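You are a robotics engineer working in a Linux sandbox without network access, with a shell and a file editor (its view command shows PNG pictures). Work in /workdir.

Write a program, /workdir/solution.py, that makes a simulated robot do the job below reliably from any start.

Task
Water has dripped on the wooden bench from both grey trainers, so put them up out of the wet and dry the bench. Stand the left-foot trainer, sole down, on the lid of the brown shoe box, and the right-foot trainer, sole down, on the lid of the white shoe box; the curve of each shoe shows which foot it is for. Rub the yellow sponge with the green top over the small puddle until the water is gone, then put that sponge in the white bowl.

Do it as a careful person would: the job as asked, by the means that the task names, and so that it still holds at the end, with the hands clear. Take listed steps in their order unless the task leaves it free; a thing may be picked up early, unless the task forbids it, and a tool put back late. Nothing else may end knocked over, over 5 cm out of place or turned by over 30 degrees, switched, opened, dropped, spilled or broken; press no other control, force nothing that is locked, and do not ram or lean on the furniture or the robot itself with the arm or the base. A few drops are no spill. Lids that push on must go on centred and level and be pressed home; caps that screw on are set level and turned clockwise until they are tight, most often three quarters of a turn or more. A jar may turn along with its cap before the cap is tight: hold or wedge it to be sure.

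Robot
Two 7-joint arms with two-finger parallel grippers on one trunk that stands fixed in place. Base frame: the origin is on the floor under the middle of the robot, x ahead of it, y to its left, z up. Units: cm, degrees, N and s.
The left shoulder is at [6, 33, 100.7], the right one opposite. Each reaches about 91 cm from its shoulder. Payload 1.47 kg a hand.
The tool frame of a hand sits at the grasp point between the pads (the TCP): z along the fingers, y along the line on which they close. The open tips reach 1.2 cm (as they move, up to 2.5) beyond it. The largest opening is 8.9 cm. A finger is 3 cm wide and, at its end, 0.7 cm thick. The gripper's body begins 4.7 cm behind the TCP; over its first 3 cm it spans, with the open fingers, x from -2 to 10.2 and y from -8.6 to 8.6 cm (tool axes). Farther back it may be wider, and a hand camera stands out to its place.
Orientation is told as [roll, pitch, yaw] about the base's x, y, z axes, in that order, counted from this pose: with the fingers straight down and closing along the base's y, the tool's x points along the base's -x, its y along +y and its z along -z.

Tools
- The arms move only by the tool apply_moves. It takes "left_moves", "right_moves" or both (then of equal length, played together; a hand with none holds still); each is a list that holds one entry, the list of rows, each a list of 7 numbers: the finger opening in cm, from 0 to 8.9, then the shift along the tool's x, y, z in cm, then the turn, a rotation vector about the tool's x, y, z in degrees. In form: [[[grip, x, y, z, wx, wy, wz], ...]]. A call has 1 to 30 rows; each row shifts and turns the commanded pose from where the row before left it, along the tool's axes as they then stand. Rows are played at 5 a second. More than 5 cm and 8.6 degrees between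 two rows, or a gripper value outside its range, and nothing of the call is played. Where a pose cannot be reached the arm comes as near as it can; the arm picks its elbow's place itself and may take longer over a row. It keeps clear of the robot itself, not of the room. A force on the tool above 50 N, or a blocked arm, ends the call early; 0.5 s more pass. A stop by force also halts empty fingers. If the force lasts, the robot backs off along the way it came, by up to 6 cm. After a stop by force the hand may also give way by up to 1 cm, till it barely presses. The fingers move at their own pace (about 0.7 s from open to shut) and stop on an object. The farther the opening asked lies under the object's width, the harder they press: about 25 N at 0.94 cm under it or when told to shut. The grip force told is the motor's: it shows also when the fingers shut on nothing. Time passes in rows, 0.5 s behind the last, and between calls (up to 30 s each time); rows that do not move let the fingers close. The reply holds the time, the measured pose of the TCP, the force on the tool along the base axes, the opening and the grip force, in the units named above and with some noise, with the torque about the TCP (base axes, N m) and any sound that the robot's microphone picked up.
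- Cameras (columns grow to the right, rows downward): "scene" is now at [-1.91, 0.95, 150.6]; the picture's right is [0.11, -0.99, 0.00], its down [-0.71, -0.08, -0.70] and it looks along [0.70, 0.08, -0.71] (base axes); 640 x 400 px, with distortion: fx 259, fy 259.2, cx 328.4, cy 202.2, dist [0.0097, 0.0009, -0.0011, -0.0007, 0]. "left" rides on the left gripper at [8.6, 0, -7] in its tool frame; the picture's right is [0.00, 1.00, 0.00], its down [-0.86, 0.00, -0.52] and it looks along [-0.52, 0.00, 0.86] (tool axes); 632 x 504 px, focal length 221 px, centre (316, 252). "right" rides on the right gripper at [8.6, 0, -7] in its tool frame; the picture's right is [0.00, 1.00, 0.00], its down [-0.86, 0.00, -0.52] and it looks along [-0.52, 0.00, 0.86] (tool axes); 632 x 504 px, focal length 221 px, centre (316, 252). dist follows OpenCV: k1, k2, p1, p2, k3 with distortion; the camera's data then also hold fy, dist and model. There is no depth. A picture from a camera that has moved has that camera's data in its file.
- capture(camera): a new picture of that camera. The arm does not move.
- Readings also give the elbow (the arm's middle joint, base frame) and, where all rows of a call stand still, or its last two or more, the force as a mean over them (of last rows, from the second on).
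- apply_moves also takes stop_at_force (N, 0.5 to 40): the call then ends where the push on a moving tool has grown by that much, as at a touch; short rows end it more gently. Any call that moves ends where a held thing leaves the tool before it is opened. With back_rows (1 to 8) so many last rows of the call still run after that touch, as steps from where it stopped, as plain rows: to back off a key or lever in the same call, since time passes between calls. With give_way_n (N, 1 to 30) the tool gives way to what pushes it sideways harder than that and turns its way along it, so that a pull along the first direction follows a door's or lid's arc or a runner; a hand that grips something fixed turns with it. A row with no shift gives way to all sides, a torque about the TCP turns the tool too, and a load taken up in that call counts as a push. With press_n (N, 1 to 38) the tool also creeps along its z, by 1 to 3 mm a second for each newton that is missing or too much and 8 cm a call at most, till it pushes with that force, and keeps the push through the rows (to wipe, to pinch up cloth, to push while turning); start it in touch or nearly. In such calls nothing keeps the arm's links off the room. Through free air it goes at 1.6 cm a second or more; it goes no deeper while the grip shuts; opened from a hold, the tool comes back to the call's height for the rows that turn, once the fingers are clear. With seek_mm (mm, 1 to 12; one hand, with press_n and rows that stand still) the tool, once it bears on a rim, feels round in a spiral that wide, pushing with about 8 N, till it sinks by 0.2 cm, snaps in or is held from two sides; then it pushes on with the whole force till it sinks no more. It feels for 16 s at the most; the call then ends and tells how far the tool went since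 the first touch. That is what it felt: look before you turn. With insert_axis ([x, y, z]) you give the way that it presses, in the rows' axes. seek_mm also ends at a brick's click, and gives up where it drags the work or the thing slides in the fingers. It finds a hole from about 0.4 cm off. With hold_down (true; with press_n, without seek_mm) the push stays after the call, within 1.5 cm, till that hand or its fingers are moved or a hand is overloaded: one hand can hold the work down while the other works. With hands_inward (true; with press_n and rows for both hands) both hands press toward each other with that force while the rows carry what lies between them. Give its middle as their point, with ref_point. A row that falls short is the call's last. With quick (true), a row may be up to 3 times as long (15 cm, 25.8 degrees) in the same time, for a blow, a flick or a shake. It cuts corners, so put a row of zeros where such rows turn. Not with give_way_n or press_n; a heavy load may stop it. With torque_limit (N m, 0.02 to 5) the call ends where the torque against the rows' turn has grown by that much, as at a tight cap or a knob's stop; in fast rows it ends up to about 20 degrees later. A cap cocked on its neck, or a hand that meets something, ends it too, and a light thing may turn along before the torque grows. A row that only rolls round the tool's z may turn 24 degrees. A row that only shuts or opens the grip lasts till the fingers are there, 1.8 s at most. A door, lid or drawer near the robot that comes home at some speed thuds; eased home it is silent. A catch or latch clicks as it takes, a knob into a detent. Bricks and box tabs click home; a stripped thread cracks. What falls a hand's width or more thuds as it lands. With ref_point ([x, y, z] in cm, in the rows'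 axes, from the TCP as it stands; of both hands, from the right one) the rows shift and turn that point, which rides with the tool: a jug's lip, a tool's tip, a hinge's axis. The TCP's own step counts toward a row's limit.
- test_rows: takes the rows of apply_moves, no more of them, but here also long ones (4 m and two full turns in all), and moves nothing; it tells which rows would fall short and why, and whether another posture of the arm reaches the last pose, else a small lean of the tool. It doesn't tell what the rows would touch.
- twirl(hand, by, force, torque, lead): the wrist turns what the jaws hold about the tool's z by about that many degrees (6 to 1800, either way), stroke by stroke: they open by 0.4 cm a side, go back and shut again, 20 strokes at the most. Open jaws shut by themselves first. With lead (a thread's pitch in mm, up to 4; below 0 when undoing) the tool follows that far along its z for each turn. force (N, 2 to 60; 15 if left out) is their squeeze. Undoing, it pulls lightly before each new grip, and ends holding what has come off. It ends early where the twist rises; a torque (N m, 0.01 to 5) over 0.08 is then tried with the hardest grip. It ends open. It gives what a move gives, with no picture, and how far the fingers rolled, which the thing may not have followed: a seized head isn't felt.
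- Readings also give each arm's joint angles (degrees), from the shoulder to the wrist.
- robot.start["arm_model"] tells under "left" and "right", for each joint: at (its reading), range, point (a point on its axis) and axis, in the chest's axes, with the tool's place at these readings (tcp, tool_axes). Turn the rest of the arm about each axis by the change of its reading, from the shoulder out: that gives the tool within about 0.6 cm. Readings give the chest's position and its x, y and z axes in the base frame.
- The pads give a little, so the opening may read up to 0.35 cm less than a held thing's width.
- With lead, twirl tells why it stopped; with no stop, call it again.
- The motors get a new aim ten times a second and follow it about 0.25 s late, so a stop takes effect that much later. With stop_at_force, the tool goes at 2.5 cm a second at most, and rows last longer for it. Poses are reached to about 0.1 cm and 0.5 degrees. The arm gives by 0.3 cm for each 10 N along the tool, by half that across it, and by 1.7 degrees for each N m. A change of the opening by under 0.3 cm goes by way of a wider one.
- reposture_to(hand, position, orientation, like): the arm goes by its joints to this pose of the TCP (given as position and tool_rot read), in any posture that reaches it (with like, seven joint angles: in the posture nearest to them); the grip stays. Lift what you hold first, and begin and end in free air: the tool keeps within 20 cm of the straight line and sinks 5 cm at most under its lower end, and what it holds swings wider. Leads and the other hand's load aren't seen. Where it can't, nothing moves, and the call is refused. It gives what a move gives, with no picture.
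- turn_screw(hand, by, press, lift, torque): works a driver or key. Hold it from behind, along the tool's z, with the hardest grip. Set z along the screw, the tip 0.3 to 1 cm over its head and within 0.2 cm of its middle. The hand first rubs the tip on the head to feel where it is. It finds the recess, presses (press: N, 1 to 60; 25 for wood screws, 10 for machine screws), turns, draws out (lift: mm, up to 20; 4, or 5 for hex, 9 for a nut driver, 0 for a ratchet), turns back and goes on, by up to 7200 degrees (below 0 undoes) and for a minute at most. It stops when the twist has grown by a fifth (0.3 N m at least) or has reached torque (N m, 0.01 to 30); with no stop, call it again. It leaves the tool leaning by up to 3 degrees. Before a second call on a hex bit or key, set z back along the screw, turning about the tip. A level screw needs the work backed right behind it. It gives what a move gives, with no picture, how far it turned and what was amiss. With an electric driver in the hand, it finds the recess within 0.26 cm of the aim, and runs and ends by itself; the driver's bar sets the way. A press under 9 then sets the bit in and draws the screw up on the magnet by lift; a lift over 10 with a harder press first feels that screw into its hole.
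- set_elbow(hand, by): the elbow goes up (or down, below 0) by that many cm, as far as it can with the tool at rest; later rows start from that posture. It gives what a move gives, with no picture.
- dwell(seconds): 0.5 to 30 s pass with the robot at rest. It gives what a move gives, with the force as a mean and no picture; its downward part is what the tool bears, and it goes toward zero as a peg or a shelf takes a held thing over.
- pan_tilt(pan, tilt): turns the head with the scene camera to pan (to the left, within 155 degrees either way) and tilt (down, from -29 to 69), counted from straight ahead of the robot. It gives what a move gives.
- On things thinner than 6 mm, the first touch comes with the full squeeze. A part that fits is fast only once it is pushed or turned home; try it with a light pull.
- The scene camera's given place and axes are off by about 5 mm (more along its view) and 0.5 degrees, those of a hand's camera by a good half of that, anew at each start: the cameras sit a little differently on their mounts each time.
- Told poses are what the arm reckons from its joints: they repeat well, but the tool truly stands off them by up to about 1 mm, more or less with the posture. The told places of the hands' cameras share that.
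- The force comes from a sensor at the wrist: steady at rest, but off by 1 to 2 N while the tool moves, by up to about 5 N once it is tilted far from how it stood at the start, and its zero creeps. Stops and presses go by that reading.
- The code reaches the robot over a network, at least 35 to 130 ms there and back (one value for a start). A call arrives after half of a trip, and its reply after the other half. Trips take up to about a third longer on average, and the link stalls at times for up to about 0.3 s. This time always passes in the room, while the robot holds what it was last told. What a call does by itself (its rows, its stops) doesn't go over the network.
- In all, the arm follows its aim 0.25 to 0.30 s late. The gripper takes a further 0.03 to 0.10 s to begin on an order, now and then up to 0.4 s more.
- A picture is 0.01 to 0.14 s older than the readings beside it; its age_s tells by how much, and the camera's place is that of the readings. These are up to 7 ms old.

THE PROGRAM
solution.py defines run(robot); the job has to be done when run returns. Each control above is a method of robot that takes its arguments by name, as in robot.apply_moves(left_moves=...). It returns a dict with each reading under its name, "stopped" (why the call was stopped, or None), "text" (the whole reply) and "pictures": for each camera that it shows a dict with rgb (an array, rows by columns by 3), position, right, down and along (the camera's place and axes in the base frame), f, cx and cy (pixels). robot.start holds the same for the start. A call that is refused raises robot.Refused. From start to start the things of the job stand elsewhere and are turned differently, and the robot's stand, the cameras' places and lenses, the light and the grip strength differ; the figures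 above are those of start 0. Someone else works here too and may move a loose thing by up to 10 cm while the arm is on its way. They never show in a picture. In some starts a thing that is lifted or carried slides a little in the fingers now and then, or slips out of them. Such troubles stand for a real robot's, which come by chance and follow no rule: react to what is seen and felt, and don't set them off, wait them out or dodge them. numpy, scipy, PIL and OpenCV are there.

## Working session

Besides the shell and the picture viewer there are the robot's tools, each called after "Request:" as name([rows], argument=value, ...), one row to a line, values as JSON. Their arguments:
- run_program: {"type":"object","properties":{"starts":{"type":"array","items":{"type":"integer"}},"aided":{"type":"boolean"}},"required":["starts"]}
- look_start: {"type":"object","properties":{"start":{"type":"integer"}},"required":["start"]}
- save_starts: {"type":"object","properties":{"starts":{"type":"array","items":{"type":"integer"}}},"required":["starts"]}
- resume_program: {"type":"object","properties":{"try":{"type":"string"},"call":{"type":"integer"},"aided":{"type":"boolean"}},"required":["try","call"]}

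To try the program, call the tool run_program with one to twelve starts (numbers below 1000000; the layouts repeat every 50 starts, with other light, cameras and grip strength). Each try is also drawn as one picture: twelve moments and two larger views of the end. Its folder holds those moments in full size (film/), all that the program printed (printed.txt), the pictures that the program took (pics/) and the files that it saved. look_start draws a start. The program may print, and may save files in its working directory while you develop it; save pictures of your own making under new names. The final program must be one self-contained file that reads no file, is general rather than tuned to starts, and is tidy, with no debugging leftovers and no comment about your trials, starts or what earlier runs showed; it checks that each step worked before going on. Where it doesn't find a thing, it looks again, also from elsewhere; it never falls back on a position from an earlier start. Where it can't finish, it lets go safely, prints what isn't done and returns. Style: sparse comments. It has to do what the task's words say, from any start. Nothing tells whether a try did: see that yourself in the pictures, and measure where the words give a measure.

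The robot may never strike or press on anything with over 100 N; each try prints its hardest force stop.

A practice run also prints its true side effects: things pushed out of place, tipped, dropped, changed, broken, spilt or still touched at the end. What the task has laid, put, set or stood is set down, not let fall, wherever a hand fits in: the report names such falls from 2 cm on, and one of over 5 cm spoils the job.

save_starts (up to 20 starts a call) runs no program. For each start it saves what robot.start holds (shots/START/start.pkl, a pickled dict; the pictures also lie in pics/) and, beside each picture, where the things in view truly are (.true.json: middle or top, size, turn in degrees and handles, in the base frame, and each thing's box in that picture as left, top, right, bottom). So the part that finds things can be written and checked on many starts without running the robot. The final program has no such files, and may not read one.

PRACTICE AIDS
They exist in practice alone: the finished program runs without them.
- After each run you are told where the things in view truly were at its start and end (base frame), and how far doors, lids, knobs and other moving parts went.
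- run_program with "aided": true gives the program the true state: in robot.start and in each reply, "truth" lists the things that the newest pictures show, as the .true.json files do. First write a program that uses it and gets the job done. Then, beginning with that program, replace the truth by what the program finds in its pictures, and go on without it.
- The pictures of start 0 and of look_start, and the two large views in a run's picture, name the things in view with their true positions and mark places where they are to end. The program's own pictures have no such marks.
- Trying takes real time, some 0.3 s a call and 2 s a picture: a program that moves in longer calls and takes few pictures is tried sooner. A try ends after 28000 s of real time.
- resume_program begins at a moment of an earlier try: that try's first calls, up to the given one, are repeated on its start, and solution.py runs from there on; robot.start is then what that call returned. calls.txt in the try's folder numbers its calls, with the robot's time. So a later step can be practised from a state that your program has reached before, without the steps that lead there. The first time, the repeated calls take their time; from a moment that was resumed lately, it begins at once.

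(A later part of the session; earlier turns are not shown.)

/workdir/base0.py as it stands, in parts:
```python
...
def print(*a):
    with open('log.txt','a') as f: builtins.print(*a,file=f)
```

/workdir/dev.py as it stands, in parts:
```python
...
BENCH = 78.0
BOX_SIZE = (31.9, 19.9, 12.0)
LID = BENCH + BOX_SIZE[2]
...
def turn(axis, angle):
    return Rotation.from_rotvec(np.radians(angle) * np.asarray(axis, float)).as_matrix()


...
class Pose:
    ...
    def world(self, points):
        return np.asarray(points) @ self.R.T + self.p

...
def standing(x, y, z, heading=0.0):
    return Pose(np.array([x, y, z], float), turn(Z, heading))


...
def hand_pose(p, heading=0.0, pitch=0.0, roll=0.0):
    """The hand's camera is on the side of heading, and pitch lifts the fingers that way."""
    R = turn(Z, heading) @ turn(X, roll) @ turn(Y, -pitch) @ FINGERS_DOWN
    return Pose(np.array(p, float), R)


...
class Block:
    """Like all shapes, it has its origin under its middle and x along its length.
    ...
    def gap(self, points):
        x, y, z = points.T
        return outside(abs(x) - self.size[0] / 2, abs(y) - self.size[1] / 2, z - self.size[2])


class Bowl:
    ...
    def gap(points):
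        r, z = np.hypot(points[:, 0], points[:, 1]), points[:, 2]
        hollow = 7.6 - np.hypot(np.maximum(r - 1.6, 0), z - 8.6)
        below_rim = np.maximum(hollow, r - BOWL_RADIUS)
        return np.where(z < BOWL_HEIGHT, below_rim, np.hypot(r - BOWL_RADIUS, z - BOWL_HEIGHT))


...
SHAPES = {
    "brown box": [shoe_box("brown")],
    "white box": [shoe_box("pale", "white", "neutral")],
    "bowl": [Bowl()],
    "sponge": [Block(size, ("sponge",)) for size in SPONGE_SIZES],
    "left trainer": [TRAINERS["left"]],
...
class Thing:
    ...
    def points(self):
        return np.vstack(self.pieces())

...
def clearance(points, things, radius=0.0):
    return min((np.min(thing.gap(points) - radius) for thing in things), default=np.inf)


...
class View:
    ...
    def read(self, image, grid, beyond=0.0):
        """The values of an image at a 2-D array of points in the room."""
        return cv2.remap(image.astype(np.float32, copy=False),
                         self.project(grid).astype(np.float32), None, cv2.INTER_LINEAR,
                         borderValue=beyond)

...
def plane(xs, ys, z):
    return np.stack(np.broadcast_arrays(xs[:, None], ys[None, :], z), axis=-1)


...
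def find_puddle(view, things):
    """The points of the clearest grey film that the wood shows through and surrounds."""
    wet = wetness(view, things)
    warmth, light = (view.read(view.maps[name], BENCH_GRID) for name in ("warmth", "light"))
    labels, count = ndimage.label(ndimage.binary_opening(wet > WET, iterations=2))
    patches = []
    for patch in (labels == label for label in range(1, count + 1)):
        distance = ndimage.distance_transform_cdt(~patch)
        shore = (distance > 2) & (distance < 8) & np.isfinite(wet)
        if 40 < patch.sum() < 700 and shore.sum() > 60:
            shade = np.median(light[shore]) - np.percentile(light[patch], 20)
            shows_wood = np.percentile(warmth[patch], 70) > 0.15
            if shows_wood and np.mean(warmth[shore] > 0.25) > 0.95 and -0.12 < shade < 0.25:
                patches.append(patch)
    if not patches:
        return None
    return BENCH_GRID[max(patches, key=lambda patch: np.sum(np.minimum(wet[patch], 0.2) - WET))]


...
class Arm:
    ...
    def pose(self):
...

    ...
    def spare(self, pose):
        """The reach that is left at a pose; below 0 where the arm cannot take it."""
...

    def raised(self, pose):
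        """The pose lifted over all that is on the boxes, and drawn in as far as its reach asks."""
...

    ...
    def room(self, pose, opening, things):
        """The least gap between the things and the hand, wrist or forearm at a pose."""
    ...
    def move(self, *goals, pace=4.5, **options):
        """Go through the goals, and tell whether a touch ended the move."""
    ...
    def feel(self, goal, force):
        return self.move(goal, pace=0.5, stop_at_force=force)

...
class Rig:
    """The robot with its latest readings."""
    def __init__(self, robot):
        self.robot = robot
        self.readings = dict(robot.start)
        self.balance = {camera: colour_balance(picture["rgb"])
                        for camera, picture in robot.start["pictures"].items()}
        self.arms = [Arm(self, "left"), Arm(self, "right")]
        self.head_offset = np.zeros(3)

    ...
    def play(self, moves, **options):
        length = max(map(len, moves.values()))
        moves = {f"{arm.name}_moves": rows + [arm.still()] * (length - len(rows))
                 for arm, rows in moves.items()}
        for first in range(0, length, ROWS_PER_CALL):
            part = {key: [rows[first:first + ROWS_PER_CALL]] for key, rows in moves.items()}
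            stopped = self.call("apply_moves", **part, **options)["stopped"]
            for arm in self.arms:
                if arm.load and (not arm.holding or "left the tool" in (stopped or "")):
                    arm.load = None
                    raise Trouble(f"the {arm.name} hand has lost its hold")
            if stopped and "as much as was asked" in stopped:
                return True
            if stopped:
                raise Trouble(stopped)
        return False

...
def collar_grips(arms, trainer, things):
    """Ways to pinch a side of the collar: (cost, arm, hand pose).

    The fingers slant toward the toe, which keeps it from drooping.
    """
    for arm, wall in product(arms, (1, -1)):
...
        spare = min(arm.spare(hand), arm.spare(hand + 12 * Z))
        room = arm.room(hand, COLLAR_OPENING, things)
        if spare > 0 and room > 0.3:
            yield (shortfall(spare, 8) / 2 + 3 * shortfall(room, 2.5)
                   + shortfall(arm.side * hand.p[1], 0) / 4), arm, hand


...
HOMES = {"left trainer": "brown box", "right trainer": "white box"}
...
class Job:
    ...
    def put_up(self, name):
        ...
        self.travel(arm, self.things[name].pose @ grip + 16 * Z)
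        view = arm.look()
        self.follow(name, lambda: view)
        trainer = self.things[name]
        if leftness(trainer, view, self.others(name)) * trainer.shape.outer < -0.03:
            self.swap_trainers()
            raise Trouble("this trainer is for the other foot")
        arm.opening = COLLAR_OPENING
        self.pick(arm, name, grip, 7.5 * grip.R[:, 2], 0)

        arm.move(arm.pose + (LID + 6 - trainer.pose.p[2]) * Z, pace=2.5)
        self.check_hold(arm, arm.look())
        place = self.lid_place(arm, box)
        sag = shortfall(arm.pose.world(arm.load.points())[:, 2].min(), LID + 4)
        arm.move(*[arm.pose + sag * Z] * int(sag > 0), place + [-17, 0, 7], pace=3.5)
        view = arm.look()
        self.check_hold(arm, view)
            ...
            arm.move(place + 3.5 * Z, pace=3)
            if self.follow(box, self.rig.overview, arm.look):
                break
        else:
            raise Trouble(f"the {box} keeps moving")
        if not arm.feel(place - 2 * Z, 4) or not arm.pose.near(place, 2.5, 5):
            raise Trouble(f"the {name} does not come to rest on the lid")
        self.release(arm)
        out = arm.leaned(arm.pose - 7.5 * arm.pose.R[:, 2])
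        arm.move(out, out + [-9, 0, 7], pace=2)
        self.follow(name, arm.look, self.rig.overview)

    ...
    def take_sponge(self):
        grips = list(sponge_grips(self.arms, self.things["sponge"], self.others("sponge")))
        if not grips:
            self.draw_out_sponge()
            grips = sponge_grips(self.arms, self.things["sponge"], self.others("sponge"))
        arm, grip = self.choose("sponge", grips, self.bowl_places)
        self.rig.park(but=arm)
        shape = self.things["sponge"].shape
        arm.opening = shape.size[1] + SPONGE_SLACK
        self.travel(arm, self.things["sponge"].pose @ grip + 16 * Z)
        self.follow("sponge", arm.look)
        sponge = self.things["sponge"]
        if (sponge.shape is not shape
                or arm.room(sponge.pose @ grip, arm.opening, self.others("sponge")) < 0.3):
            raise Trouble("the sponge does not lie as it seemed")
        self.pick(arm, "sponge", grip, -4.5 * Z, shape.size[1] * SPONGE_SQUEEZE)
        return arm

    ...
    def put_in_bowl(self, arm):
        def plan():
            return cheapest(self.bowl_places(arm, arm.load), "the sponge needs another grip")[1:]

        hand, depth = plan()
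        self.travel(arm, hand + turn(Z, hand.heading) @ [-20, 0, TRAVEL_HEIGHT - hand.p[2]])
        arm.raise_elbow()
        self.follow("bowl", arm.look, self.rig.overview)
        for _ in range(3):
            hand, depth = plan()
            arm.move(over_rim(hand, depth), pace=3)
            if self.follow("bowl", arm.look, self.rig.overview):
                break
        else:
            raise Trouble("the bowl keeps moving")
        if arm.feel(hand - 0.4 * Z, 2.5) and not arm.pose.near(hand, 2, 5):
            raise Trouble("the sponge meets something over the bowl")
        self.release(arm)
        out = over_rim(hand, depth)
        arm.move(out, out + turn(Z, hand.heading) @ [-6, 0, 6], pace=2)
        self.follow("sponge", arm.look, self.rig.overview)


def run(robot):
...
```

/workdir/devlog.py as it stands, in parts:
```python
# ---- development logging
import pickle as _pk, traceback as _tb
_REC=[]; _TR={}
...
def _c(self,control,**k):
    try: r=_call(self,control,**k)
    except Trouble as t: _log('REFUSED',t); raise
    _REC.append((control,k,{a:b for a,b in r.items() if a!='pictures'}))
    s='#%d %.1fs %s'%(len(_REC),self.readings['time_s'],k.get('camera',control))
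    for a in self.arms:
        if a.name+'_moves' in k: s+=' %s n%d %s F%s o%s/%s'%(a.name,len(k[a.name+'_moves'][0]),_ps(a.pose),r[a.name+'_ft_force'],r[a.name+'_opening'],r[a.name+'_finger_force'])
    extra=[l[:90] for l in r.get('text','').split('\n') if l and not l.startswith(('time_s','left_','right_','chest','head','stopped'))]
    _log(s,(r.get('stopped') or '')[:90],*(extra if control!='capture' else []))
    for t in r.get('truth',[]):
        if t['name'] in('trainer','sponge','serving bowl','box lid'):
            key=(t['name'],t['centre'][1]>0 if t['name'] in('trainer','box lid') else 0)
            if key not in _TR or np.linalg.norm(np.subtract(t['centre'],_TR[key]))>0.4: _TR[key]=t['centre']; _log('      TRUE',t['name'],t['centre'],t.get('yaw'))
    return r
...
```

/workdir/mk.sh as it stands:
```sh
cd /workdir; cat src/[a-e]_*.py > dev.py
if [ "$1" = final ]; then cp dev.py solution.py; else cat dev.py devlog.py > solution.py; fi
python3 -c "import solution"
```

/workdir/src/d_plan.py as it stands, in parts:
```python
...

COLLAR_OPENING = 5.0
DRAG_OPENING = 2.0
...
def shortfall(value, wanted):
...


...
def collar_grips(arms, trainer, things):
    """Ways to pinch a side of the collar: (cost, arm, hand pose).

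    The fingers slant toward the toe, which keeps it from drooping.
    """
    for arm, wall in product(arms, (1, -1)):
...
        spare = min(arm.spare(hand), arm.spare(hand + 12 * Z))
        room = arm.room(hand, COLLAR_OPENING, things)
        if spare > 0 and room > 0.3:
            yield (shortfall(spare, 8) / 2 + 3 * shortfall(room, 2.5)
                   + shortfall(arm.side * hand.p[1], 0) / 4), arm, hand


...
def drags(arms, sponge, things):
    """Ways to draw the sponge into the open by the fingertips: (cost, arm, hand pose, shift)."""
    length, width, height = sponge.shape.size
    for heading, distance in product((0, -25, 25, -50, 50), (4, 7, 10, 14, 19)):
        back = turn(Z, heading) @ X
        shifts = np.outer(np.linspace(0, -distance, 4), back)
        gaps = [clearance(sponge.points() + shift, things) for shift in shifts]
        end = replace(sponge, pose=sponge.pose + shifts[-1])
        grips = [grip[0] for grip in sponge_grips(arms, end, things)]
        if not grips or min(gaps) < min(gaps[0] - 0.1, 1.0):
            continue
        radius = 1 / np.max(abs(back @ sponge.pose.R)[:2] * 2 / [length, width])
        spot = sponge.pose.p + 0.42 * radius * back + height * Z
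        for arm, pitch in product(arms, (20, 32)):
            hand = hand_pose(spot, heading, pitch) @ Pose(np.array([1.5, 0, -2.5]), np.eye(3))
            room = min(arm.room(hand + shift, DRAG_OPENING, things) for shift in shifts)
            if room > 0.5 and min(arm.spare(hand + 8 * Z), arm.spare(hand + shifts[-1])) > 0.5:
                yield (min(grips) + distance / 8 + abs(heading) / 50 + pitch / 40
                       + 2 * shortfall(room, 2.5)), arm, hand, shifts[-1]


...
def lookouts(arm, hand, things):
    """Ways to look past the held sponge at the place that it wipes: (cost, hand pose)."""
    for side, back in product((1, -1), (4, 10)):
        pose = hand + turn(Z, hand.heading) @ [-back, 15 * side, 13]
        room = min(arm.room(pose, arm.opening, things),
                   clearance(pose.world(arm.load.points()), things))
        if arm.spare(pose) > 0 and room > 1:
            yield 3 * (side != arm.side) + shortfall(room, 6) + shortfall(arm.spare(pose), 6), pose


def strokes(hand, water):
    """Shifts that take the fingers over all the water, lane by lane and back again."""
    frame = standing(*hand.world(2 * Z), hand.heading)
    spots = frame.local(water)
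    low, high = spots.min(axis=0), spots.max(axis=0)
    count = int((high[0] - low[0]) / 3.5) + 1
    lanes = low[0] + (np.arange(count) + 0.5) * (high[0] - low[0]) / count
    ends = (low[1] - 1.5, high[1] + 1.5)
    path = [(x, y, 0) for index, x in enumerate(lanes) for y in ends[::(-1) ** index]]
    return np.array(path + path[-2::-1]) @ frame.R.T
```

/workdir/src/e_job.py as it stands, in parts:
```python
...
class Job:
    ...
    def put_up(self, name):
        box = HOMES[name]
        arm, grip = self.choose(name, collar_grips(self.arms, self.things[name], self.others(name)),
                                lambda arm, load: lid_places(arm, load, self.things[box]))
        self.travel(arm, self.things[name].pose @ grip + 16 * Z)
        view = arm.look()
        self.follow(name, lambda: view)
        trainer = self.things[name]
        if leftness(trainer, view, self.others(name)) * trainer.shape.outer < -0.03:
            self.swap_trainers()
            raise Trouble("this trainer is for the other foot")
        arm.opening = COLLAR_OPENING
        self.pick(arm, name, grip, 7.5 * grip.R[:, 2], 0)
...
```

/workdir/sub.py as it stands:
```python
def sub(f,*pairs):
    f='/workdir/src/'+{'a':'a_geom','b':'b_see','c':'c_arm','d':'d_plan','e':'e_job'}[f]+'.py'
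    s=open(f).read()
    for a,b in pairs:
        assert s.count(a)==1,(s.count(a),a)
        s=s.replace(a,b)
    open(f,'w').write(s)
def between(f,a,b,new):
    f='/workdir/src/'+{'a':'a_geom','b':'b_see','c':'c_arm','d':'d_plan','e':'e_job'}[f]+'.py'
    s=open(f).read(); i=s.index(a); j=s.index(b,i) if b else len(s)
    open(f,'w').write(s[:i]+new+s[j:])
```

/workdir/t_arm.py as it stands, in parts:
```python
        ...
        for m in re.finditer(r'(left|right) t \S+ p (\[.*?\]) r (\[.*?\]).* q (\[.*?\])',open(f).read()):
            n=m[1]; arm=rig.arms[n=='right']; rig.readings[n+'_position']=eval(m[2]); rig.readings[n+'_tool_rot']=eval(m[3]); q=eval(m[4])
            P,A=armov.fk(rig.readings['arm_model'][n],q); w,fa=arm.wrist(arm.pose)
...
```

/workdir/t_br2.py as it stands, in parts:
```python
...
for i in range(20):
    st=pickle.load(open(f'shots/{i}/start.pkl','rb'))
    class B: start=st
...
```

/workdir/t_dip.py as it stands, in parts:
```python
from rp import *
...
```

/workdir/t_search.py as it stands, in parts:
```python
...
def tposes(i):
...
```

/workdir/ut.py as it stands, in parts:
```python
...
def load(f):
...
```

View /workdir/v/a.png

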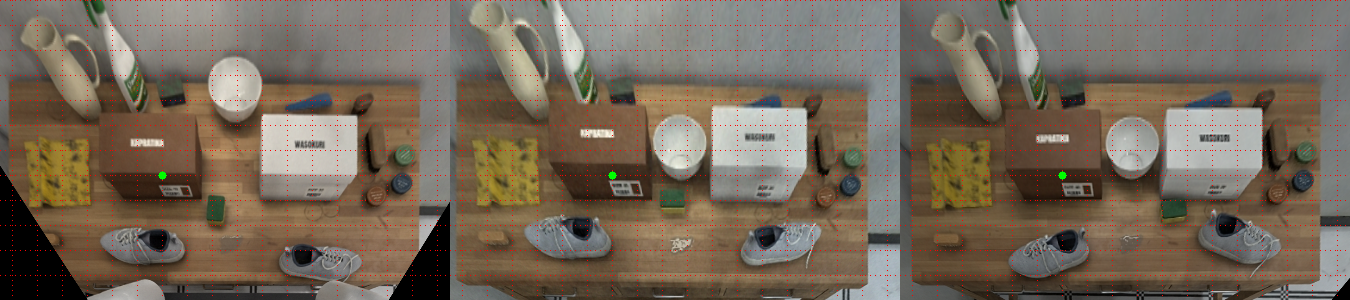

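```bash
cd /workdir && cat > dry.py <<'E'
import pickle,sys,numpy as np,dev,io,contextlib,collections
from dev import *
from t_search import tposes
class Bot:
    class Refused(Exception): pass
    def __init__(s,i,seed):
        s.start=pickle.load(open(f'shots/{i}/start.pkl','rb')); s.r={k:v for k,v in s.start.items() if k!='pictures'}; rng=np.random.default_rng(seed*100+i)
        s.T={n:Thing(SHAPES[n][0],p) for n,p in tposes(i).items()}; b=s.T['brown box'].pose.p; s.b=b; s.notes=[]; s.what=''
        s.decor=[Thing(Block((13,13,22),('x',)),standing(b[0]+27,b[1]+29,78)),Thing(Block((8,10,27),('x',)),standing(b[0]+28,b[1]+10,78)),Thing(Block((10,300,200),('x',)),standing(b[0]+44,0,0))]
        while seed:
            n=rng.choice(list(s.T)); t=s.T[n]; d=turn(Z,rng.uniform(0,360))@X*rng.uniform(3,10); t=replace(t,pose=(t.pose+d)@standing(0,0,0,rng.uniform(-1,1)*(180 if n=='sponge' else 40 if n in HOMES else 15)))
            O=[o for m,o in s.T.items() if m!=n]
            if clearance(t.points(),O+s.decor)>.5 and min(clearance(o.points(),[t]) for o in O)>.5 and t.pose.p[0]<(90 if n=='bowl' else 85) and t.pose.p[0]>b[0]-38: s.T[n]=t; s.what='%s %s h%.0f'%(n,t.pose.p[:2].round(),t.pose.heading); break
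    def pan_tilt(s,**k): return {}
    def set_elbow(s,**k): return {}
    def apply_moves(s,**k):
        job=s.job; stop=None; fn=[f.name for f in __import__('traceback').extract_stack() if 'dev.py' in f.filename]; where='/'.join(f for f in fn[1:] if f not in('call','play','move'))
        for a in job.arms:
            P=a.pose; sp=rm=lg=99; O=[t for n,t in s.T.items() if not(a.load and n==job.held)]+s.decor
            for r in k.get(a.name+'_moves',[[]])[0]:
                assert np.linalg.norm(r[1:4])<=5 and np.linalg.norm(r[4:])<=8.6,r
                P=P@Pose(np.array(r[1:4]),Rotation.from_rotvec(r[4:],degrees=True).as_matrix()); sp=min(sp,a.spare(P))
                rm=min(rm,a.room(P,r[0],[t for t in O if not(np.linalg.norm(t.middle-P.p)<(14.5 if isinstance(t.shape,Trainer) else 7) and t.shape.size!=BOX_SIZE)]))
                if a.load:
                    q=P.world(a.load.points()); floor=LID if min(s.T[b].gap(q.mean(0)[None]*[1,1,0])[0] for b in HOMES.values())<0 else BENCH
                    if 'stop_at_force' in k:
                        if q[:,2].min()<floor: stop='as much as was asked'; break
                    else: lg=min(lg,clearance(q,O))
                elif 'stop_at_force' in k and 'draw_out' in where and P.p[2]<83.8: stop='as much as was asked'; break
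                s.r[a.name+'_opening']=max(r[0],1.2); s.r[a.name+'_finger_force']=5.
            if 'draw_out' in where and max(P.p[2],a.pose.p[2])<84.5: s.T['sponge']=replace(s.T['sponge'],pose=s.T['sponge'].pose+(P.p-a.pose.p)*[1,1,0])
            if sp<0 or rm<1 or lg<1.5: s.notes.append('%s %s spare %.1f room %.1f load %.1f -> %s h%.0f'%(a.name[0],where,sp,rm,lg,P.p.round(),P.heading))
            s.r[a.name+'_position']=P.p; s.r[a.name+'_tool_rot']=Rotation.from_matrix(P.R@np.diag([-1.,1,-1])).as_euler('xyz',degrees=True)
        return dict(s.r,stopped=stop)
def find(j,n,v,anywhere=False): j.things[n]=j.rig.robot.T[n]; return True
Job.find=find; Rig.view=Rig.look=lambda *a:None; Job.sort_out=lambda j:None; dev.leftness=lambda *a:0; Job.check_hold=lambda *a:None; dev.colour_balance=lambda a:0
dev.find_puddle=lambda v,t:plane(B.b[0]-27+np.arange(-4,4,.5),B.b[1]-27+np.arange(-4,4,.5),78.).reshape(-1,3); Job.water_left=lambda *a:np.zeros((0,3))
rel=Job.release
def release(j,a): rel(j,a); j.rig.robot.T[j.held]=j.things[j.held]
Job.release=release; ini=Job.__init__
def init(j,r): r.job=j; ini(j,r)
Job.__init__=init
for seed in eval(sys.argv[1]):
    for i in (eval(sys.argv[2]) if len(sys.argv)>2 else range(20)):
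        B=Bot(i,seed); out=io.StringIO()
        with contextlib.redirect_stdout(out): run(B)
        L=[f'{l} x{c}' for l,c in collections.Counter(out.getvalue().split('\n')[:-1]+B.notes).items() if not l.startswith('Both')]
        if L: print(seed,i,B.what,'\n   '+'\n   '.join(L))
E
time python3 dry.py [0] | cut -c1-130
```

```text
0 7  
   r use_sponge/wipe/travel spare 6.1 room 3.9 load 0.8 -> [ 57. -18.  95.] h33 x1
0 8  
   l use_sponge/wipe/travel spare 18.0 room 3.6 load 1.5 -> [49. 12. 95.] h-85 x1
   l use_sponge/wipe spare 5.6 room 3.5 load 1.5 -> [49. 12. 95.] h-85 x1
0 10  
   l use_sponge/wipe/travel spare 13.1 room 3.6 load 1.5 -> [49. 12. 95.] h-85 x1
   l use_sponge/wipe spare 5.6 room 3.5 load 1.5 -> [49. 12. 95.] h-85 x1
0 13  
   r survey/park spare -0.2 room 25.6 load 99.0 -> [ 31. -52. 120.] h-46 x1
   l use_sponge/take_sponge/draw_out_sponge spare 4.5 room 0.9 load 99.0 -> [ 51. -22.  84.] h-0 x1
0 15  
   r use_sponge/wipe/travel spare 13.9 room 3.9 load 1.2 -> [ 49. -20.  95.] h36 x1
0 19  
   r use_sponge/take_sponge/travel spare -0.5 room 8.4 load 99.0 -> [69. -2. 97.] h106 x1
   r use_sponge/take_sponge/pick spare -0.1 room 2.4 load 99.0 -> [69. -2. 86.] h106 x1
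real	0m40.806s
user	0m40.831s
sys	0m0.123s
```

```bash
cd /workdir && python3 - <<'E'
from sub import *
between('d','    for side, back in product((1, -1), (4, 10)):','def strokes','''    for side, angle in product((1, -1), (100, 120, 140)):
        pose = hand + turn(Z, hand.heading + side * angle) @ [16, 0, 13]
        room = min(arm.room(pose, arm.opening, things),
                   clearance(pose.world(arm.load.points()), things))
        if arm.spare(pose) > 0 and room > 1:
            yield (2 * (side != arm.side) + angle / 40 + shortfall(room, 8)
                   + shortfall(arm.spare(pose), 6)), pose


''')
s=open('src/d_plan.py').read().replace('arm.spare(hand + 12 * Z)','arm.spare(hand + HOVER)').replace('arm.spare(hand + 8 * Z)','arm.spare(hand + HOVER)').replace('COLLAR_OPENING = 5.0','HOVER = 15 * Z\nCOLLAR_OPENING = 5.0'); open('src/d_plan.py','w').write(s)
s=open('src/e_job.py').read().replace('grip + 16 * Z','grip + HOVER').replace('hand + 12 * Z','hand + HOVER'); open('src/e_job.py','w').write(s)
E
sh mk.sh; (python3 dry.py [0,1,2,3] > v/d1.txt 2>&1 & python3 dry.py [4,5,6,7] > v/d2.txt 2>&1; wait); cat v/d1.txt v/d2.txt | grep -v "survey/park spare -0.2" | grep -B1 "^  " | grep -v "^--" | cut -c1-120 | sed 's/use_sponge\///'
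```

```text
0 7  
   r wipe/travel spare 6.1 room 3.9 load 0.8 -> [ 53. -19.  95.] h33 x1
0 13  
   l take_sponge/draw_out_sponge spare 4.5 room 0.9 load 99.0 -> [ 51. -22.  84.] h-0 x1
0 15  
   r wipe/travel spare 15.1 room 3.9 load 1.2 -> [ 50. -18.  95.] h36 x1
1 7 left trainer [51. 34.] h119 
   r wipe/travel spare 6.1 room 3.9 load 0.8 -> [ 53. -19.  95.] h33 x1
1 13 right trainer [ 46. -44.] h-97 
   l take_sponge/draw_out_sponge spare 4.5 room 0.9 load 99.0 -> [ 51. -22.  84.] h-0 x1
1 15 white box [ 72. -32.] h-80 
   l take_sponge/draw_out_sponge spare 12.9 room 0.9 load 99.0 -> [57. -7. 84.] h-50 x1
1 19 sponge [69. -4.] h129 
   r wipe/travel spare 2.1 room 2.6 load 1.1 -> [ 43. -18.  95.] h43 x1
2 4 right trainer [ 59. -50.] h-140 
   r put_up/pick spare -0.8 room 2.6 load 99.0 -> [ 65. -42.  91.] h-134 x1
   r put_up/pick/feel spare -0.6 room 0.9 load 99.0 -> [ 61. -43.  85.] h-134 x1
   r put_up/pick/take/set_opening spare 3.8 room 0.9 load 99.0 -> [ 61. -43.  85.] h-134 x1
   r put_up spare -1.0 room 1.4 load 0.7 -> [ 61. -43. 103.] h-134 x1
   r put_up spare -0.7 room 13.7 load 6.2 -> [ 66. -40. 105.] h87 x1
2 6 white box [ 54. -17.] h-95 
   l wipe/travel spare 9.2 room 1.7 load 1.4 -> [39. 20. 95.] h-65 x1
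   l wipe spare 6.2 room 2.6 load -0.3 -> [42.  4. 81.] h-65 x1
   l wipe spare 6.1 room 3.0 load -0.3 -> [27.  5. 81.] h-65 x1
2 7 left trainer [48. 34.] h106 
   r wipe/travel spare 6.1 room 3.9 load 0.8 -> [ 53. -19.  95.] h33 x1
2 13 right trainer [ 42. -53.] h-114 
   l take_sponge/draw_out_sponge spare 4.5 room 0.9 load 99.0 -> [ 51. -22.  84.] h-0 x1
3 2 right trainer [ 49. -52.] h-140 
   r put_up/pick/feel spare 6.6 room 0.3 load 99.0 -> [ 52. -45.  85.] h-134 x1
   r put_up/pick/take/set_opening spare 6.9 room 0.5 load 99.0 -> [ 52. -45.  85.] h-134 x1
   r put_up spare 6.9 room 1.0 load 0.6 -> [ 52. -45. 103.] h-134 x1
3 4 brown box [82. 29.] h-101 
   l put_up spare 1.6 room 0.9 load 99.0 -> [ 65.  22. 110.] h52 x1
3 13 right trainer [ 36. -45.] h-114 
   l take_sponge/draw_out_sponge spare 4.5 room 0.9 load 99.0 -> [ 51. -22.  84.] h-0 x1
3 16 left trainer [65. 44.] h85 
   l put_up spare 8.9 room 5.4 load 0.9 -> [ 61.  38. 103.] h80 x1
3 19 sponge [72. -5.] h28 
   l take_sponge/draw_out_sponge spare 6.8 room 0.2 load 99.0 -> [61.  0. 84.] h-25 x1
4 6 left trainer [41. 44.] h124 
   l put_up/pick/feel spare 7.1 room 0.9 load 99.0 -> [41. 37. 85.] h118 x1
   l put_up spare 7.6 room 2.3 load 1.0 -> [ 41.  37. 103.] h118 x1
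4 7 right trainer [ 55. -25.] h-73 
   r wipe/travel spare 6.1 room 3.9 load 0.8 -> [ 53. -19.  95.] h33 x1
4 10 brown box [69. 25.] h-91 
   r put_in_bowl spare 1.4 room 0.7 load 99.0 -> [76. -3. 98.] h23 x1
4 13 right trainer [ 41. -47.] h-140 
   l take_sponge/draw_out_sponge spare 4.5 room 0.9 load 99.0 -> [ 51. -22.  84.] h-0 x1
5 4 left trainer [61. 25.] h59 
   l put_up spare 15.0 room 7.5 load 0.6 -> [ 61.  17. 103.] h65 x1
5 7 right trainer [ 59. -35.] h-68 
   r wipe/travel spare 6.1 room 3.9 load 0.8 -> [ 53. -19.  95.] h33 x1
5 12 right trainer [ 44. -38.] h-16 
   Setback: the white box is out of the left arm's reach. x6
   Not done: the right trainer is not on the white box; the puddle is not wiped up; the sponge is not in the bowl. x1
5 14 sponge [70. -1.] h85 
   l take_sponge/draw_out_sponge spare 8.7 room 0.9 load 99.0 -> [65. -1. 84.] h-0 x1
5 15 left trainer [54. 41.] h105 
   r wipe/travel spare 15.1 room 3.9 load 1.2 -> [ 50. -18.  95.] h36 x1
6 1 sponge [51.  4.] h-65 
   l put_up spare 8.5 room 8.7 load 1.5 -> [ 48.  19. 103.] h90 x1
6 13 left trainer [39. 19.] h126 
   l take_sponge/draw_out_sponge spare 4.5 room 0.9 load 99.0 -> [ 51. -22.  84.] h-0 x1
7 1 left trainer [56. 24.] h122 
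   l put_up/pick/feel spare 0.9 room 0.8 load 99.0 -> [56. 16. 85.] h117 x1
   l put_up spare 0.5 room 2.2 load 0.9 -> [ 56.  16. 103.] h117 x1
7 6 bowl [77.  2.] h-101 
   r put_in_bowl spare 2.2 room 3.8 load 1.3 -> [75.  0. 92.] h26 x1
7 7 right trainer [ 50. -39.] h-110 
   r wipe/travel spare 6.1 room 3.9 load 0.8 -> [ 53. -19.  95.] h33 x1
7 8 brown box [71. 31.] h-102 
   r put_in_bowl spare 1.6 room 0.7 load 99.0 -> [75.  1. 99.] h12 x1
7 13 brown box [63. 22.] h-104 
   l take_sponge/draw_out_sponge spare 4.5 room 0.9 load 99.0 -> [ 51. -22.  84.] h-0 x1
7 15 brown box [83. 33.] h-99 
   r wipe/travel spare 15.1 room 3.9 load 1.2 -> [ 50. -18.  95.] h36 x1
7 19 white box [ 60. -24.] h-93 
   l take_sponge/draw_out_sponge spare 6.3 room 0.8 load 99.0 -> [52. -1. 84.] h-0 x1
   l take_sponge/draw_out_sponge spare 20.5 room 0.8 load 99.0 -> [52. -1. 88.] h-0 x1
   l take_sponge/draw_out_sponge spare 18.1 room 0.9 load 99.0 -> [52. -1. 97.] h-0 x1
   r wipe spare 11.9 room 0.9 load 2.6 -> [45. -6. 81.] h43 x1
   r put_in_bowl spare 1.1 room 0.7 load 99.0 -> [78. -8. 98.] h19 x1
```

```bash
cd /workdir && python3 - <<'E'
from sub import *
sub('d',('''    for arm, wall in product(arms, (1, -1)):
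        hand = trainer.pose @ hand_pose((-6.7, 3.9 * wall, 6.55), 0, 30, 10 * wall)
        spare = min(arm.spare(hand), arm.spare(hand + HOVER))
''','''    for arm, wall, (pitch, along) in product(arms, (1, -1), ((30, -6.7), (15, -7.0))):
        hand = trainer.pose @ hand_pose((along, 3.9 * wall, 6.55), 0, pitch, 10 * wall)
        spare = min(map(arm.spare, (hand, hand + HOVER, hand - COLLAR_DEPTH * hand.R[:, 2])))
'''),
('''            yield (shortfall(spare, 8) / 2 + 3 * shortfall(room, 2.5)
''','''            yield (shortfall(spare, 8) / 2 + 3 * shortfall(room, 2.5) + (30 - pitch) / 3
'''),('COLLAR_OPENING = 5.0','COLLAR_OPENING, COLLAR_DEPTH = 5.0, 7.5'))
sub('e',('7.5 * grip.R','COLLAR_DEPTH * grip.R'),('7.5 * arm.pose.R','COLLAR_DEPTH * arm.pose.R'),
('arm.move(out, out + turn(Z, hand.heading) @ [-6, 0, 6], pace=2)','arm.move(out, arm.raised(out), pace=2.5)'))
E
sh mk.sh; python3 dry.py [5] [12] | cut -c1-130; python3 dry.py [4,7] [8,10] | cut -c1-130; python3 t_dip.py 013_start57 >/dev/null
```

```text
4 10 brown box [69. 25.] h-91 
   r use_sponge/put_in_bowl spare 1.5 room 0.8 load 99.0 -> [ 77.  -2. 107.] h23 x1
7 8 brown box [71. 31.] h-102 
   r use_sponge/put_in_bowl spare 1.7 room 0.8 load 99.0 -> [ 78.   1. 107.] h12 x1
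```

Request:
run_program(starts=[102,103,106,108,110,111,112,114,115,116,117,118])

```text
start 102: the program ran to its end; ended at 291 s after 134 calls; force stops 0; side effects: none; picture: runs/014_start102/film.png
truly, at the start (base frame, cm): trainer middle [38.8, 36.4, 83.8], turned -9.0 degrees; box lid middle [72.0, 26.0, 88.2], turned -90.0 degrees; trainer middle [43.1, -44.6, 83.8], turned 161.0 degrees; box lid middle [72.0, -28.0, 88.2], turned -90.0 degrees; sponge middle [56.4, -11.8, 79.6]; serving bowl middle [75.0, -1.0, 82.0], turned -90.0 degrees; shoelace middle [39.1, 38.0, 84.9]; shoelace middle [41.7, -49.7, 83.9]
truly, at the end (base frame, cm): trainer middle [72.1, 26.4, 95.7], turned 177.0 degrees; box lid middle [72.0, 26.0, 88.1], turned -90.0 degrees; trainer middle [71.4, -27.7, 95.8], turned -2.0 degrees; box lid middle [72.0, -28.0, 88.2], turned -90.0 degrees; sponge middle [69.1, -3.8, 81.6]; serving bowl middle [70.7, -2.4, 82.0], turned -76.0 degrees
truly, parts that move: middle drawer of the bench slides from 0 (shut) to 360 (open) mm: 0 at the start, 0 to 0 on the way, 0 at the end; left drawer of the bench slides from 0 (shut) to 360 (open) mm: 0 at the start, 0 to 0 on the way, 0 at the end; spray bottle trigger turns from 0 (shut) to 20 (open) degrees: -0 at the start, -0 to -0 on the way, -0 at the end; right drawer of the bench slides from 0 (shut) to 360 (open) mm: 0 at the start, 0 to 0 on the way, 0 at the end
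Setback: the sponge is out of sight.
Setback: the fingers meet something at the sponge.
Setback: the sponge is out of sight.
Setback: the sponge is out of sight.
Not done: the sponge is not in the bowl.

start 103: the program ran to its end; ended at 137 s after 66 calls; force stops 0; side effects: none; picture: runs/014_start103/film.png
truly, at the start (base frame, cm): trainer middle [47.0, 42.1, 83.8], turned 34.0 degrees; box lid middle [77.0, 21.0, 88.2], turned -90.0 degrees; trainer middle [48.1, -37.8, 83.8], turned -164.0 degrees; box lid middle [77.0, -33.0, 88.2], turned -90.0 degrees; sponge middle [63.1, -3.7, 79.6]; serving bowl middle [80.0, -6.0, 82.0], turned -90.0 degrees; shoelace middle [49.9, -42.7, 83.9]
truly, at the end (base frame, cm): trainer middle [77.4, 20.0, 95.7], turned -172.0 degrees; box lid middle [77.0, 21.0, 88.2], turned -90.0 degrees; trainer middle [77.6, -32.9, 95.7], turned -21.0 degrees; box lid middle [77.0, -33.0, 88.1], turned -90.0 degrees; sponge middle [80.0, -5.8, 81.2]; serving bowl middle [80.0, -6.0, 82.0], turned -90.0 degrees
truly, parts that move: left drawer of the bench slides from 0 (shut) to 360 (open) mm: 0 at the start, 0 to 0 on the way, 0 at the end; middle drawer of the bench slides from 0 (shut) to 360 (open) mm: 0 at the start, 0 to 0 on the way, 0 at the end; spray bottle trigger turns from 0 (shut) to 20 (open) degrees: -0 at the start, -0 to -0 on the way, -0 at the end; right drawer of the bench slides from 0 (shut) to 360 (open) mm: 0 at the start, 0 to 0 on the way, 0 at the end
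Both trainers are up, the bench is dry and the sponge is in the bowl.

start 106: the program ran to its end; ended at 209 s after 92 calls; force stops 0; side effects: polish neutral was pushed out of place; polish black was pushed out of place; picture: runs/014_start106/film.png
truly, at the start (base frame, cm): trainer middle [32.6, 45.0, 83.8], turned -6.0 degrees; box lid middle [62.0, 31.0, 88.2], turned -90.0 degrees; trainer middle [31.8, -34.2, 83.8], turned 171.0 degrees; box lid middle [62.0, -23.0, 88.2], turned -90.0 degrees; sponge middle [45.5, 6.4, 79.6]; serving bowl middle [83.3, -1.2, 82.0], turned -97.0 degrees; shoelace middle [32.8, 46.6, 84.9]; shoelace middle [31.3, -39.4, 83.9]; shoe box middle [62.0, -23.0, 83.8], turned -90.0 degrees
truly, at the end (base frame, cm): trainer middle [62.0, 30.9, 95.7], turned 178.0 degrees; box lid middle [62.0, 31.0, 88.1], turned -90.0 degrees; trainer middle [62.3, -23.5, 95.7], turned 1.0 degrees; box lid middle [62.0, -23.0, 88.1], turned -90.0 degrees; sponge middle [83.5, -1.2, 81.2]; serving bowl middle [83.3, -1.2, 82.0], turned -97.0 degrees; nail brush middle [35.0, 75.0, 79.7], turned -90.0 degrees
truly, parts that move: left drawer of the bench slides from 0 (shut) to 360 (open) mm: 0 at the start, 0 to 0 on the way, 0 at the end; middle drawer of the bench slides from 0 (shut) to 360 (open) mm: 0 at the start, 0 to 0 on the way, 0 at the end; spray bottle trigger turns from 0 (shut) to 20 (open) degrees: -0 at the start, -0 to -0 on the way, -0 at the end; right drawer of the bench slides from 0 (shut) to 360 (open) mm: 0 at the start, 0 to 0 on the way, 0 at the end
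Setback: the puddle is out of reach.
Setback: the puddle is out of reach.
Both trainers are up, the bench is dry and the sponge is in the bowl.

start 108: the program ran to its end; ended at 137 s after 67 calls; force stops 0; side effects: none; picture: runs/014_start108/film.png
truly, at the start (base frame, cm): trainer middle [35.3, 43.8, 83.8], turned -13.0 degrees; box lid middle [62.0, 31.0, 88.2], turned -90.0 degrees; trainer middle [32.9, -35.6, 83.8], turned 171.0 degrees; box lid middle [62.0, -23.0, 88.2], turned -90.0 degrees; sponge middle [45.4, 10.4, 79.6]; serving bowl middle [87.8, 3.6, 82.0], turned 88.0 degrees; shoelace middle [35.8, 45.3, 84.9]; shoe box middle [62.0, -23.0, 83.8], turned -90.0 degrees
truly, at the end (base frame, cm): trainer middle [61.6, 29.2, 95.7], turned -174.0 degrees; box lid middle [62.0, 31.0, 88.1], turned -90.0 degrees; trainer middle [62.0, -23.1, 95.9], turned 1.0 degrees; box lid middle [62.0, -23.0, 88.2], turned -90.0 degrees; sponge middle [87.2, 3.8, 81.2]; serving bowl middle [87.8, 3.6, 82.0], turned 88.0 degrees; nail brush middle [35.0, 75.0, 79.7], turned -90.0 degrees
truly, parts that move: left drawer of the bench slides from 0 (shut) to 360 (open) mm: 0 at the start, 0 to 0 on the way, 0 at the end; middle drawer of the bench slides from 0 (shut) to 360 (open) mm: 0 at the start, 0 to 0 on the way, 0 at the end; spray bottle trigger turns from 0 (shut) to 20 (open) degrees: -0 at the start, -0 to -0 on the way, -0 at the end; right drawer of the bench slides from 0 (shut) to 360 (open) mm: 0 at the start, 0 to 0 on the way, 0 at the end
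Both trainers are up, the bench is dry and the sponge is in the bowl.

start 110: the program ran to its end; ended at 305 s after 149 calls; force stops 0; side effects: none; picture: runs/014_start110/film.png
truly, at the start (base frame, cm): trainer middle [32.3, 37.1, 83.8], turned -3.0 degrees; box lid middle [62.0, 31.0, 88.2], turned -90.0 degrees; trainer middle [26.4, -30.4, 83.8], turned 177.0 degrees; box lid middle [62.0, -23.0, 88.2], turned -90.0 degrees; sponge middle [47.0, 9.6, 79.6]; serving bowl middle [87.3, 2.1, 82.0], turned 87.0 degrees; shoelace middle [32.4, 38.8, 84.9]; shoelace middle [26.5, -35.7, 83.8]; shoe box middle [62.0, -23.0, 83.8], turned -90.0 degrees; shoe box middle [62.0, 31.0, 83.8], turned -90.0 degrees
truly, at the end (base frame, cm): trainer middle [61.9, 31.6, 95.7], turned 179.0 degrees; box lid middle [62.0, 31.0, 88.1], turned -90.0 degrees; trainer middle [62.3, -23.3, 95.8], turned 1.0 degrees; box lid middle [62.0, -23.0, 88.2], turned -90.0 degrees; sponge middle [86.3, 2.2, 81.1]; serving bowl middle [87.0, 2.2, 82.0], turned 87.0 degrees; nail brush middle [35.0, 75.0, 79.7], turned -90.0 degrees
truly, parts that move: middle drawer of the bench slides from 0 (shut) to 360 (open) mm: 0 at the start, 0 to 0 on the way, 0 at the end; left drawer of the bench slides from 0 (shut) to 360 (open) mm: 0 at the start, 0 to 0 on the way, 0 at the end; spray bottle trigger turns from 0 (shut) to 20 (open) degrees: -0 at the start, -0 to -0 on the way, -0 at the end; right drawer of the bench slides from 0 (shut) to 360 (open) mm: 0 at the start, 0 to 0 on the way, 0 at the end
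Setback: the fingers meet something at the sponge.
Setback: the fingers meet something at the sponge.
Setback: the fingers meet something at the sponge.
Setback: the fingers meet something at the sponge.
Not done: the sponge is not in the bowl.

start 111: the program ran to its end; ended at 144 s after 73 calls; force stops 0; side effects: none; picture: runs/014_start111/film.png
truly, at the start (base frame, cm): trainer middle [50.1, 35.0, 83.8], turned -26.0 degrees; box lid middle [77.0, 26.0, 88.2], turned -90.0 degrees; trainer middle [43.3, -47.7, 83.8], turned 170.0 degrees; box lid middle [77.0, -28.0, 88.2], turned -90.0 degrees; sponge middle [61.2, -3.9, 79.6]; serving bowl middle [80.0, -1.0, 82.0], turned -90.0 degrees
truly, at the end (base frame, cm): trainer middle [76.3, 26.7, 95.7], turned -173.0 degrees; box lid middle [77.0, 26.0, 88.1], turned -90.0 degrees; trainer middle [75.7, -28.2, 96.0], turned -7.0 degrees; box lid middle [77.0, -28.0, 88.2], turned -90.0 degrees; sponge middle [79.9, -1.0, 81.2]; serving bowl middle [80.0, -1.0, 82.0], turned -90.0 degrees
truly, parts that move: left drawer of the bench slides from 0 (shut) to 360 (open) mm: 0 at the start, 0 to 0 on the way, 0 at the end; middle drawer of the bench slides from 0 (shut) to 360 (open) mm: 0 at the start, 0 to 0 on the way, 0 at the end; spray bottle trigger turns from 0 (shut) to 20 (open) degrees: -0 at the start, -0 to -0 on the way, -0 at the end; right drawer of the bench slides from 0 (shut) to 360 (open) mm: 0 at the start, 0 to 0 on the way, 0 at the end
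Both trainers are up, the bench is dry and the sponge is in the bowl.

start 112: the program ran to its end; ended at 161 s after 77 calls; force stops 0; side effects: none; picture: runs/014_start112/film.png
truly, at the start (base frame, cm): trainer middle [39.5, 35.5, 83.8], turned 22.0 degrees; box lid middle [72.0, 21.0, 88.2], turned -90.0 degrees; trainer middle [42.1, -42.6, 83.8], turned -137.0 degrees; box lid middle [72.0, -33.0, 88.2], turned -90.0 degrees; sponge middle [59.6, -10.6, 79.6]; serving bowl middle [75.0, -6.0, 82.0], turned -90.0 degrees; shoelace middle [39.0, 37.1, 84.9]
truly, at the end (base frame, cm): trainer middle [72.4, 19.1, 95.7], turned 170.0 degrees; box lid middle [72.0, 20.7, 88.1], turned -90.0 degrees; trainer middle [71.6, -33.4, 95.9], turned 2.0 degrees; box lid middle [72.0, -33.0, 88.2], turned -90.0 degrees; sponge middle [75.5, -6.3, 81.1]; serving bowl middle [75.0, -6.0, 82.0], turned -90.0 degrees; nail brush middle [45.0, 65.0, 79.7], turned -90.0 degrees
truly, parts that move: left drawer of the bench slides from 0 (shut) to 360 (open) mm: 0 at the start, 0 to 0 on the way, 0 at the end; middle drawer of the bench slides from 0 (shut) to 360 (open) mm: 0 at the start, 0 to 0 on the way, 0 at the end; spray bottle trigger turns from 0 (shut) to 20 (open) degrees: -0 at the start, -0 to -0 on the way, -0 at the end; right drawer of the bench slides from 0 (shut) to 360 (open) mm: 0 at the start, 0 to 0 on the way, 0 at the end
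Both trainers are up, the bench is dry and the sponge is in the bowl.

start 114: the program ran to its end; ended at 165 s after 81 calls; force stops 0; side effects: none; picture: runs/014_start114/film.png
truly, at the start (base frame, cm): trainer middle [50.4, 36.9, 83.8], turned -12.0 degrees; box lid middle [82.0, 26.0, 88.2], turned -90.0 degrees; trainer middle [53.9, -34.2, 83.8], turned 180.0 degrees; box lid middle [82.0, -28.0, 88.2], turned -90.0 degrees; sponge middle [69.1, 2.6, 79.6]; serving bowl middle [85.0, -1.0, 82.0], turned -90.0 degrees
truly, at the end (base frame, cm): trainer middle [81.8, 24.5, 95.7], turned -162.0 degrees; box lid middle [82.0, 25.9, 88.1], turned -90.0 degrees; trainer middle [80.6, -27.4, 95.7], turned -22.0 degrees; box lid middle [82.0, -28.0, 88.1], turned -90.0 degrees; sponge middle [85.1, -1.0, 81.2]; serving bowl middle [85.0, -1.0, 82.0], turned -90.0 degrees
truly, parts that move: middle drawer of the bench slides from 0 (shut) to 360 (open) mm: 0 at the start, 0 to 0 on the way, 0 at the end; left drawer of the bench slides from 0 (shut) to 360 (open) mm: 0 at the start, 0 to 0 on the way, 0 at the end; spray bottle trigger turns from 0 (shut) to 20 (open) degrees: -0 at the start, -0 to -0 on the way, -0 at the end; right drawer of the bench slides from 0 (shut) to 360 (open) mm: 0 at the start, 0 to 0 on the way, 0 at the end
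Both trainers are up, the bench is dry and the sponge is in the bowl.

start 115: the program ran to its end; ended at 144 s after 72 calls; force stops 0; side effects: none; picture: runs/014_start115/film.png
truly, at the start (base frame, cm): trainer middle [46.5, 35.1, 83.8], turned -20.0 degrees; box lid middle [77.0, 26.0, 88.2], turned -90.0 degrees; trainer middle [49.6, -49.0, 83.8], turned 152.0 degrees; box lid middle [77.0, -28.0, 88.2], turned -90.0 degrees; sponge middle [60.3, -11.5, 79.6]; serving bowl middle [80.0, -1.0, 82.0], turned -90.0 degrees
truly, at the end (base frame, cm): trainer middle [74.9, 24.5, 95.7], turned 177.0 degrees; box lid middle [77.1, 25.7, 88.1], turned -90.0 degrees; trainer middle [75.6, -28.2, 95.8], turned -8.0 degrees; box lid middle [77.0, -28.0, 88.2], turned -90.0 degrees; sponge middle [79.9, -0.6, 81.2]; serving bowl middle [80.0, -1.0, 82.0], turned -90.0 degrees
truly, parts that move: middle drawer of the bench slides from 0 (shut) to 360 (open) mm: 0 at the start, 0 to 0 on the way, 0 at the end; left drawer of the bench slides from 0 (shut) to 360 (open) mm: 0 at the start, 0 to 0 on the way, 0 at the end; spray bottle trigger turns from 0 (shut) to 20 (open) degrees: -0 at the start, -0 to -0 on the way, -0 at the end; right drawer of the bench slides from 0 (shut) to 360 (open) mm: 0 at the start, 0 to 0 on the way, 0 at the end
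Both trainers are up, the bench is dry and the sponge is in the bowl.

start 116: the program ran to its end; ended at 145 s after 72 calls; force stops 0; side effects: none; picture: runs/014_start116/film.png
truly, at the start (base frame, cm): trainer middle [55.8, 40.8, 83.8], turned -6.0 degrees; box lid middle [82.0, 31.0, 88.2], turned -90.0 degrees; trainer middle [56.1, -28.3, 83.8], turned -151.0 degrees; box lid middle [82.0, -23.0, 88.2], turned -90.0 degrees; sponge middle [66.5, 5.8, 79.6]; serving bowl middle [85.0, 4.0, 82.0], turned -90.0 degrees; shoelace middle [56.0, 42.4, 84.9]
truly, at the end (base frame, cm): trainer middle [81.1, 29.6, 95.7], turned -162.0 degrees; box lid middle [82.0, 31.0, 88.1], turned -90.0 degrees; trainer middle [81.5, -22.7, 95.7], turned -20.0 degrees; box lid middle [82.0, -23.0, 88.2], turned -90.0 degrees; sponge middle [84.7, 4.0, 81.2]; serving bowl middle [85.0, 4.0, 82.0], turned -90.0 degrees
truly, parts that move: middle drawer of the bench slides from 0 (shut) to 360 (open) mm: 0 at the start, 0 to 0 on the way, 0 at the end; left drawer of the bench slides from 0 (shut) to 360 (open) mm: 0 at the start, 0 to 0 on the way, 0 at the end; spray bottle trigger turns from 0 (shut) to 20 (open) degrees: -0 at the start, -0 to -0 on the way, -0 at the end; right drawer of the bench slides from 0 (shut) to 360 (open) mm: 0 at the start, 0 to 0 on the way, 0 at the end
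Both trainers are up, the bench is dry and the sponge is in the bowl.

start 117: the program ran to its end; ended at 149 s after 75 calls; force stops 0; side effects: trainer right on the floor; trainer right lace on the floor; trainer right was dropped, not set down; trainer was let fall 111 cm into its place; picture: runs/014_start117/film.png
truly, at the start (base frame, cm): trainer middle [56.6, 25.2, 83.8], turned -28.0 degrees; box lid middle [82.0, 21.0, 88.2], turned -90.0 degrees; trainer middle [48.5, -43.5, 83.8], turned 159.0 degrees; box lid middle [82.0, -33.0, 88.2], turned -90.0 degrees; sponge middle [66.7, -1.0, 79.6]; serving bowl middle [85.0, -6.0, 82.0], turned -90.0 degrees; shoelace middle [57.4, 26.5, 84.9]
truly, at the end (base frame, cm): trainer middle [81.9, 19.4, 95.7], turned -164.0 degrees; box lid middle [82.2, 20.9, 88.1], turned -90.0 degrees; trainer middle [25.3, -43.8, 6.0], turned 54.0 degrees; box lid middle [82.0, -33.0, 88.2], turned -90.0 degrees; sponge middle [85.3, -6.1, 81.2]; serving bowl middle [85.0, -6.0, 82.0], turned -90.0 degrees
truly, parts that move: middle drawer of the bench slides from 0 (shut) to 360 (open) mm: 0 at the start, 0 to 0 on the way, 0 at the end; left drawer of the bench slides from 0 (shut) to 360 (open) mm: 0 at the start, 0 to 0 on the way, 0 at the end; spray bottle trigger turns from 0 (shut) to 20 (open) degrees: -0 at the start, -0 to -0 on the way, -0 at the end; right drawer of the bench slides from 0 (shut) to 360 (open) mm: 0 at the start, 0 to 0 on the way, 0 at the end
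Setback: the right trainer is out of sight.
Setback: the fingers shut on nothing.
Both trainers are up, the bench is dry and the sponge is in the bowl.

start 118: the program ran to its end; ended at 166 s after 82 calls; force stops 0; side effects: none; picture: runs/014_start118/film.png
truly, at the start (base frame, cm): trainer middle [48.9, 32.1, 83.8], turned 0.0 degrees; box lid middle [77.0, 26.0, 88.2], turned -90.0 degrees; trainer middle [46.9, -50.2, 83.8], turned -176.0 degrees; box lid middle [77.0, -28.0, 88.2], turned -90.0 degrees; sponge middle [61.2, -13.4, 79.6]; serving bowl middle [80.0, -1.0, 82.0], turned -90.0 degrees; shoelace middle [49.0, 33.8, 84.9]
truly, at the end (base frame, cm): trainer middle [76.2, 26.5, 95.7], turned -173.0 degrees; box lid middle [77.0, 26.0, 88.1], turned -90.0 degrees; trainer middle [77.5, -28.6, 95.7], turned -20.0 degrees; box lid middle [77.0, -28.0, 88.1], turned -90.0 degrees; sponge middle [79.9, -0.9, 81.2]; serving bowl middle [80.0, -1.0, 82.0], turned -90.0 degrees
truly, parts that move: middle drawer of the bench slides from 0 (shut) to 360 (open) mm: 0 at the start, 0 to 0 on the way, 0 at the end; left drawer of the bench slides from 0 (shut) to 360 (open) mm: 0 at the start, 0 to 0 on the way, 0 at the end; spray bottle trigger turns from 0 (shut) to 20 (open) degrees: -0 at the start, -0 to -0 on the way, -0 at the end; right drawer of the bench slides from 0 (shut) to 360 (open) mm: 0 at the start, 0 to 0 on the way, 0 at the end
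Both trainers are up, the bench is dry and the sponge is in the bowl.
```

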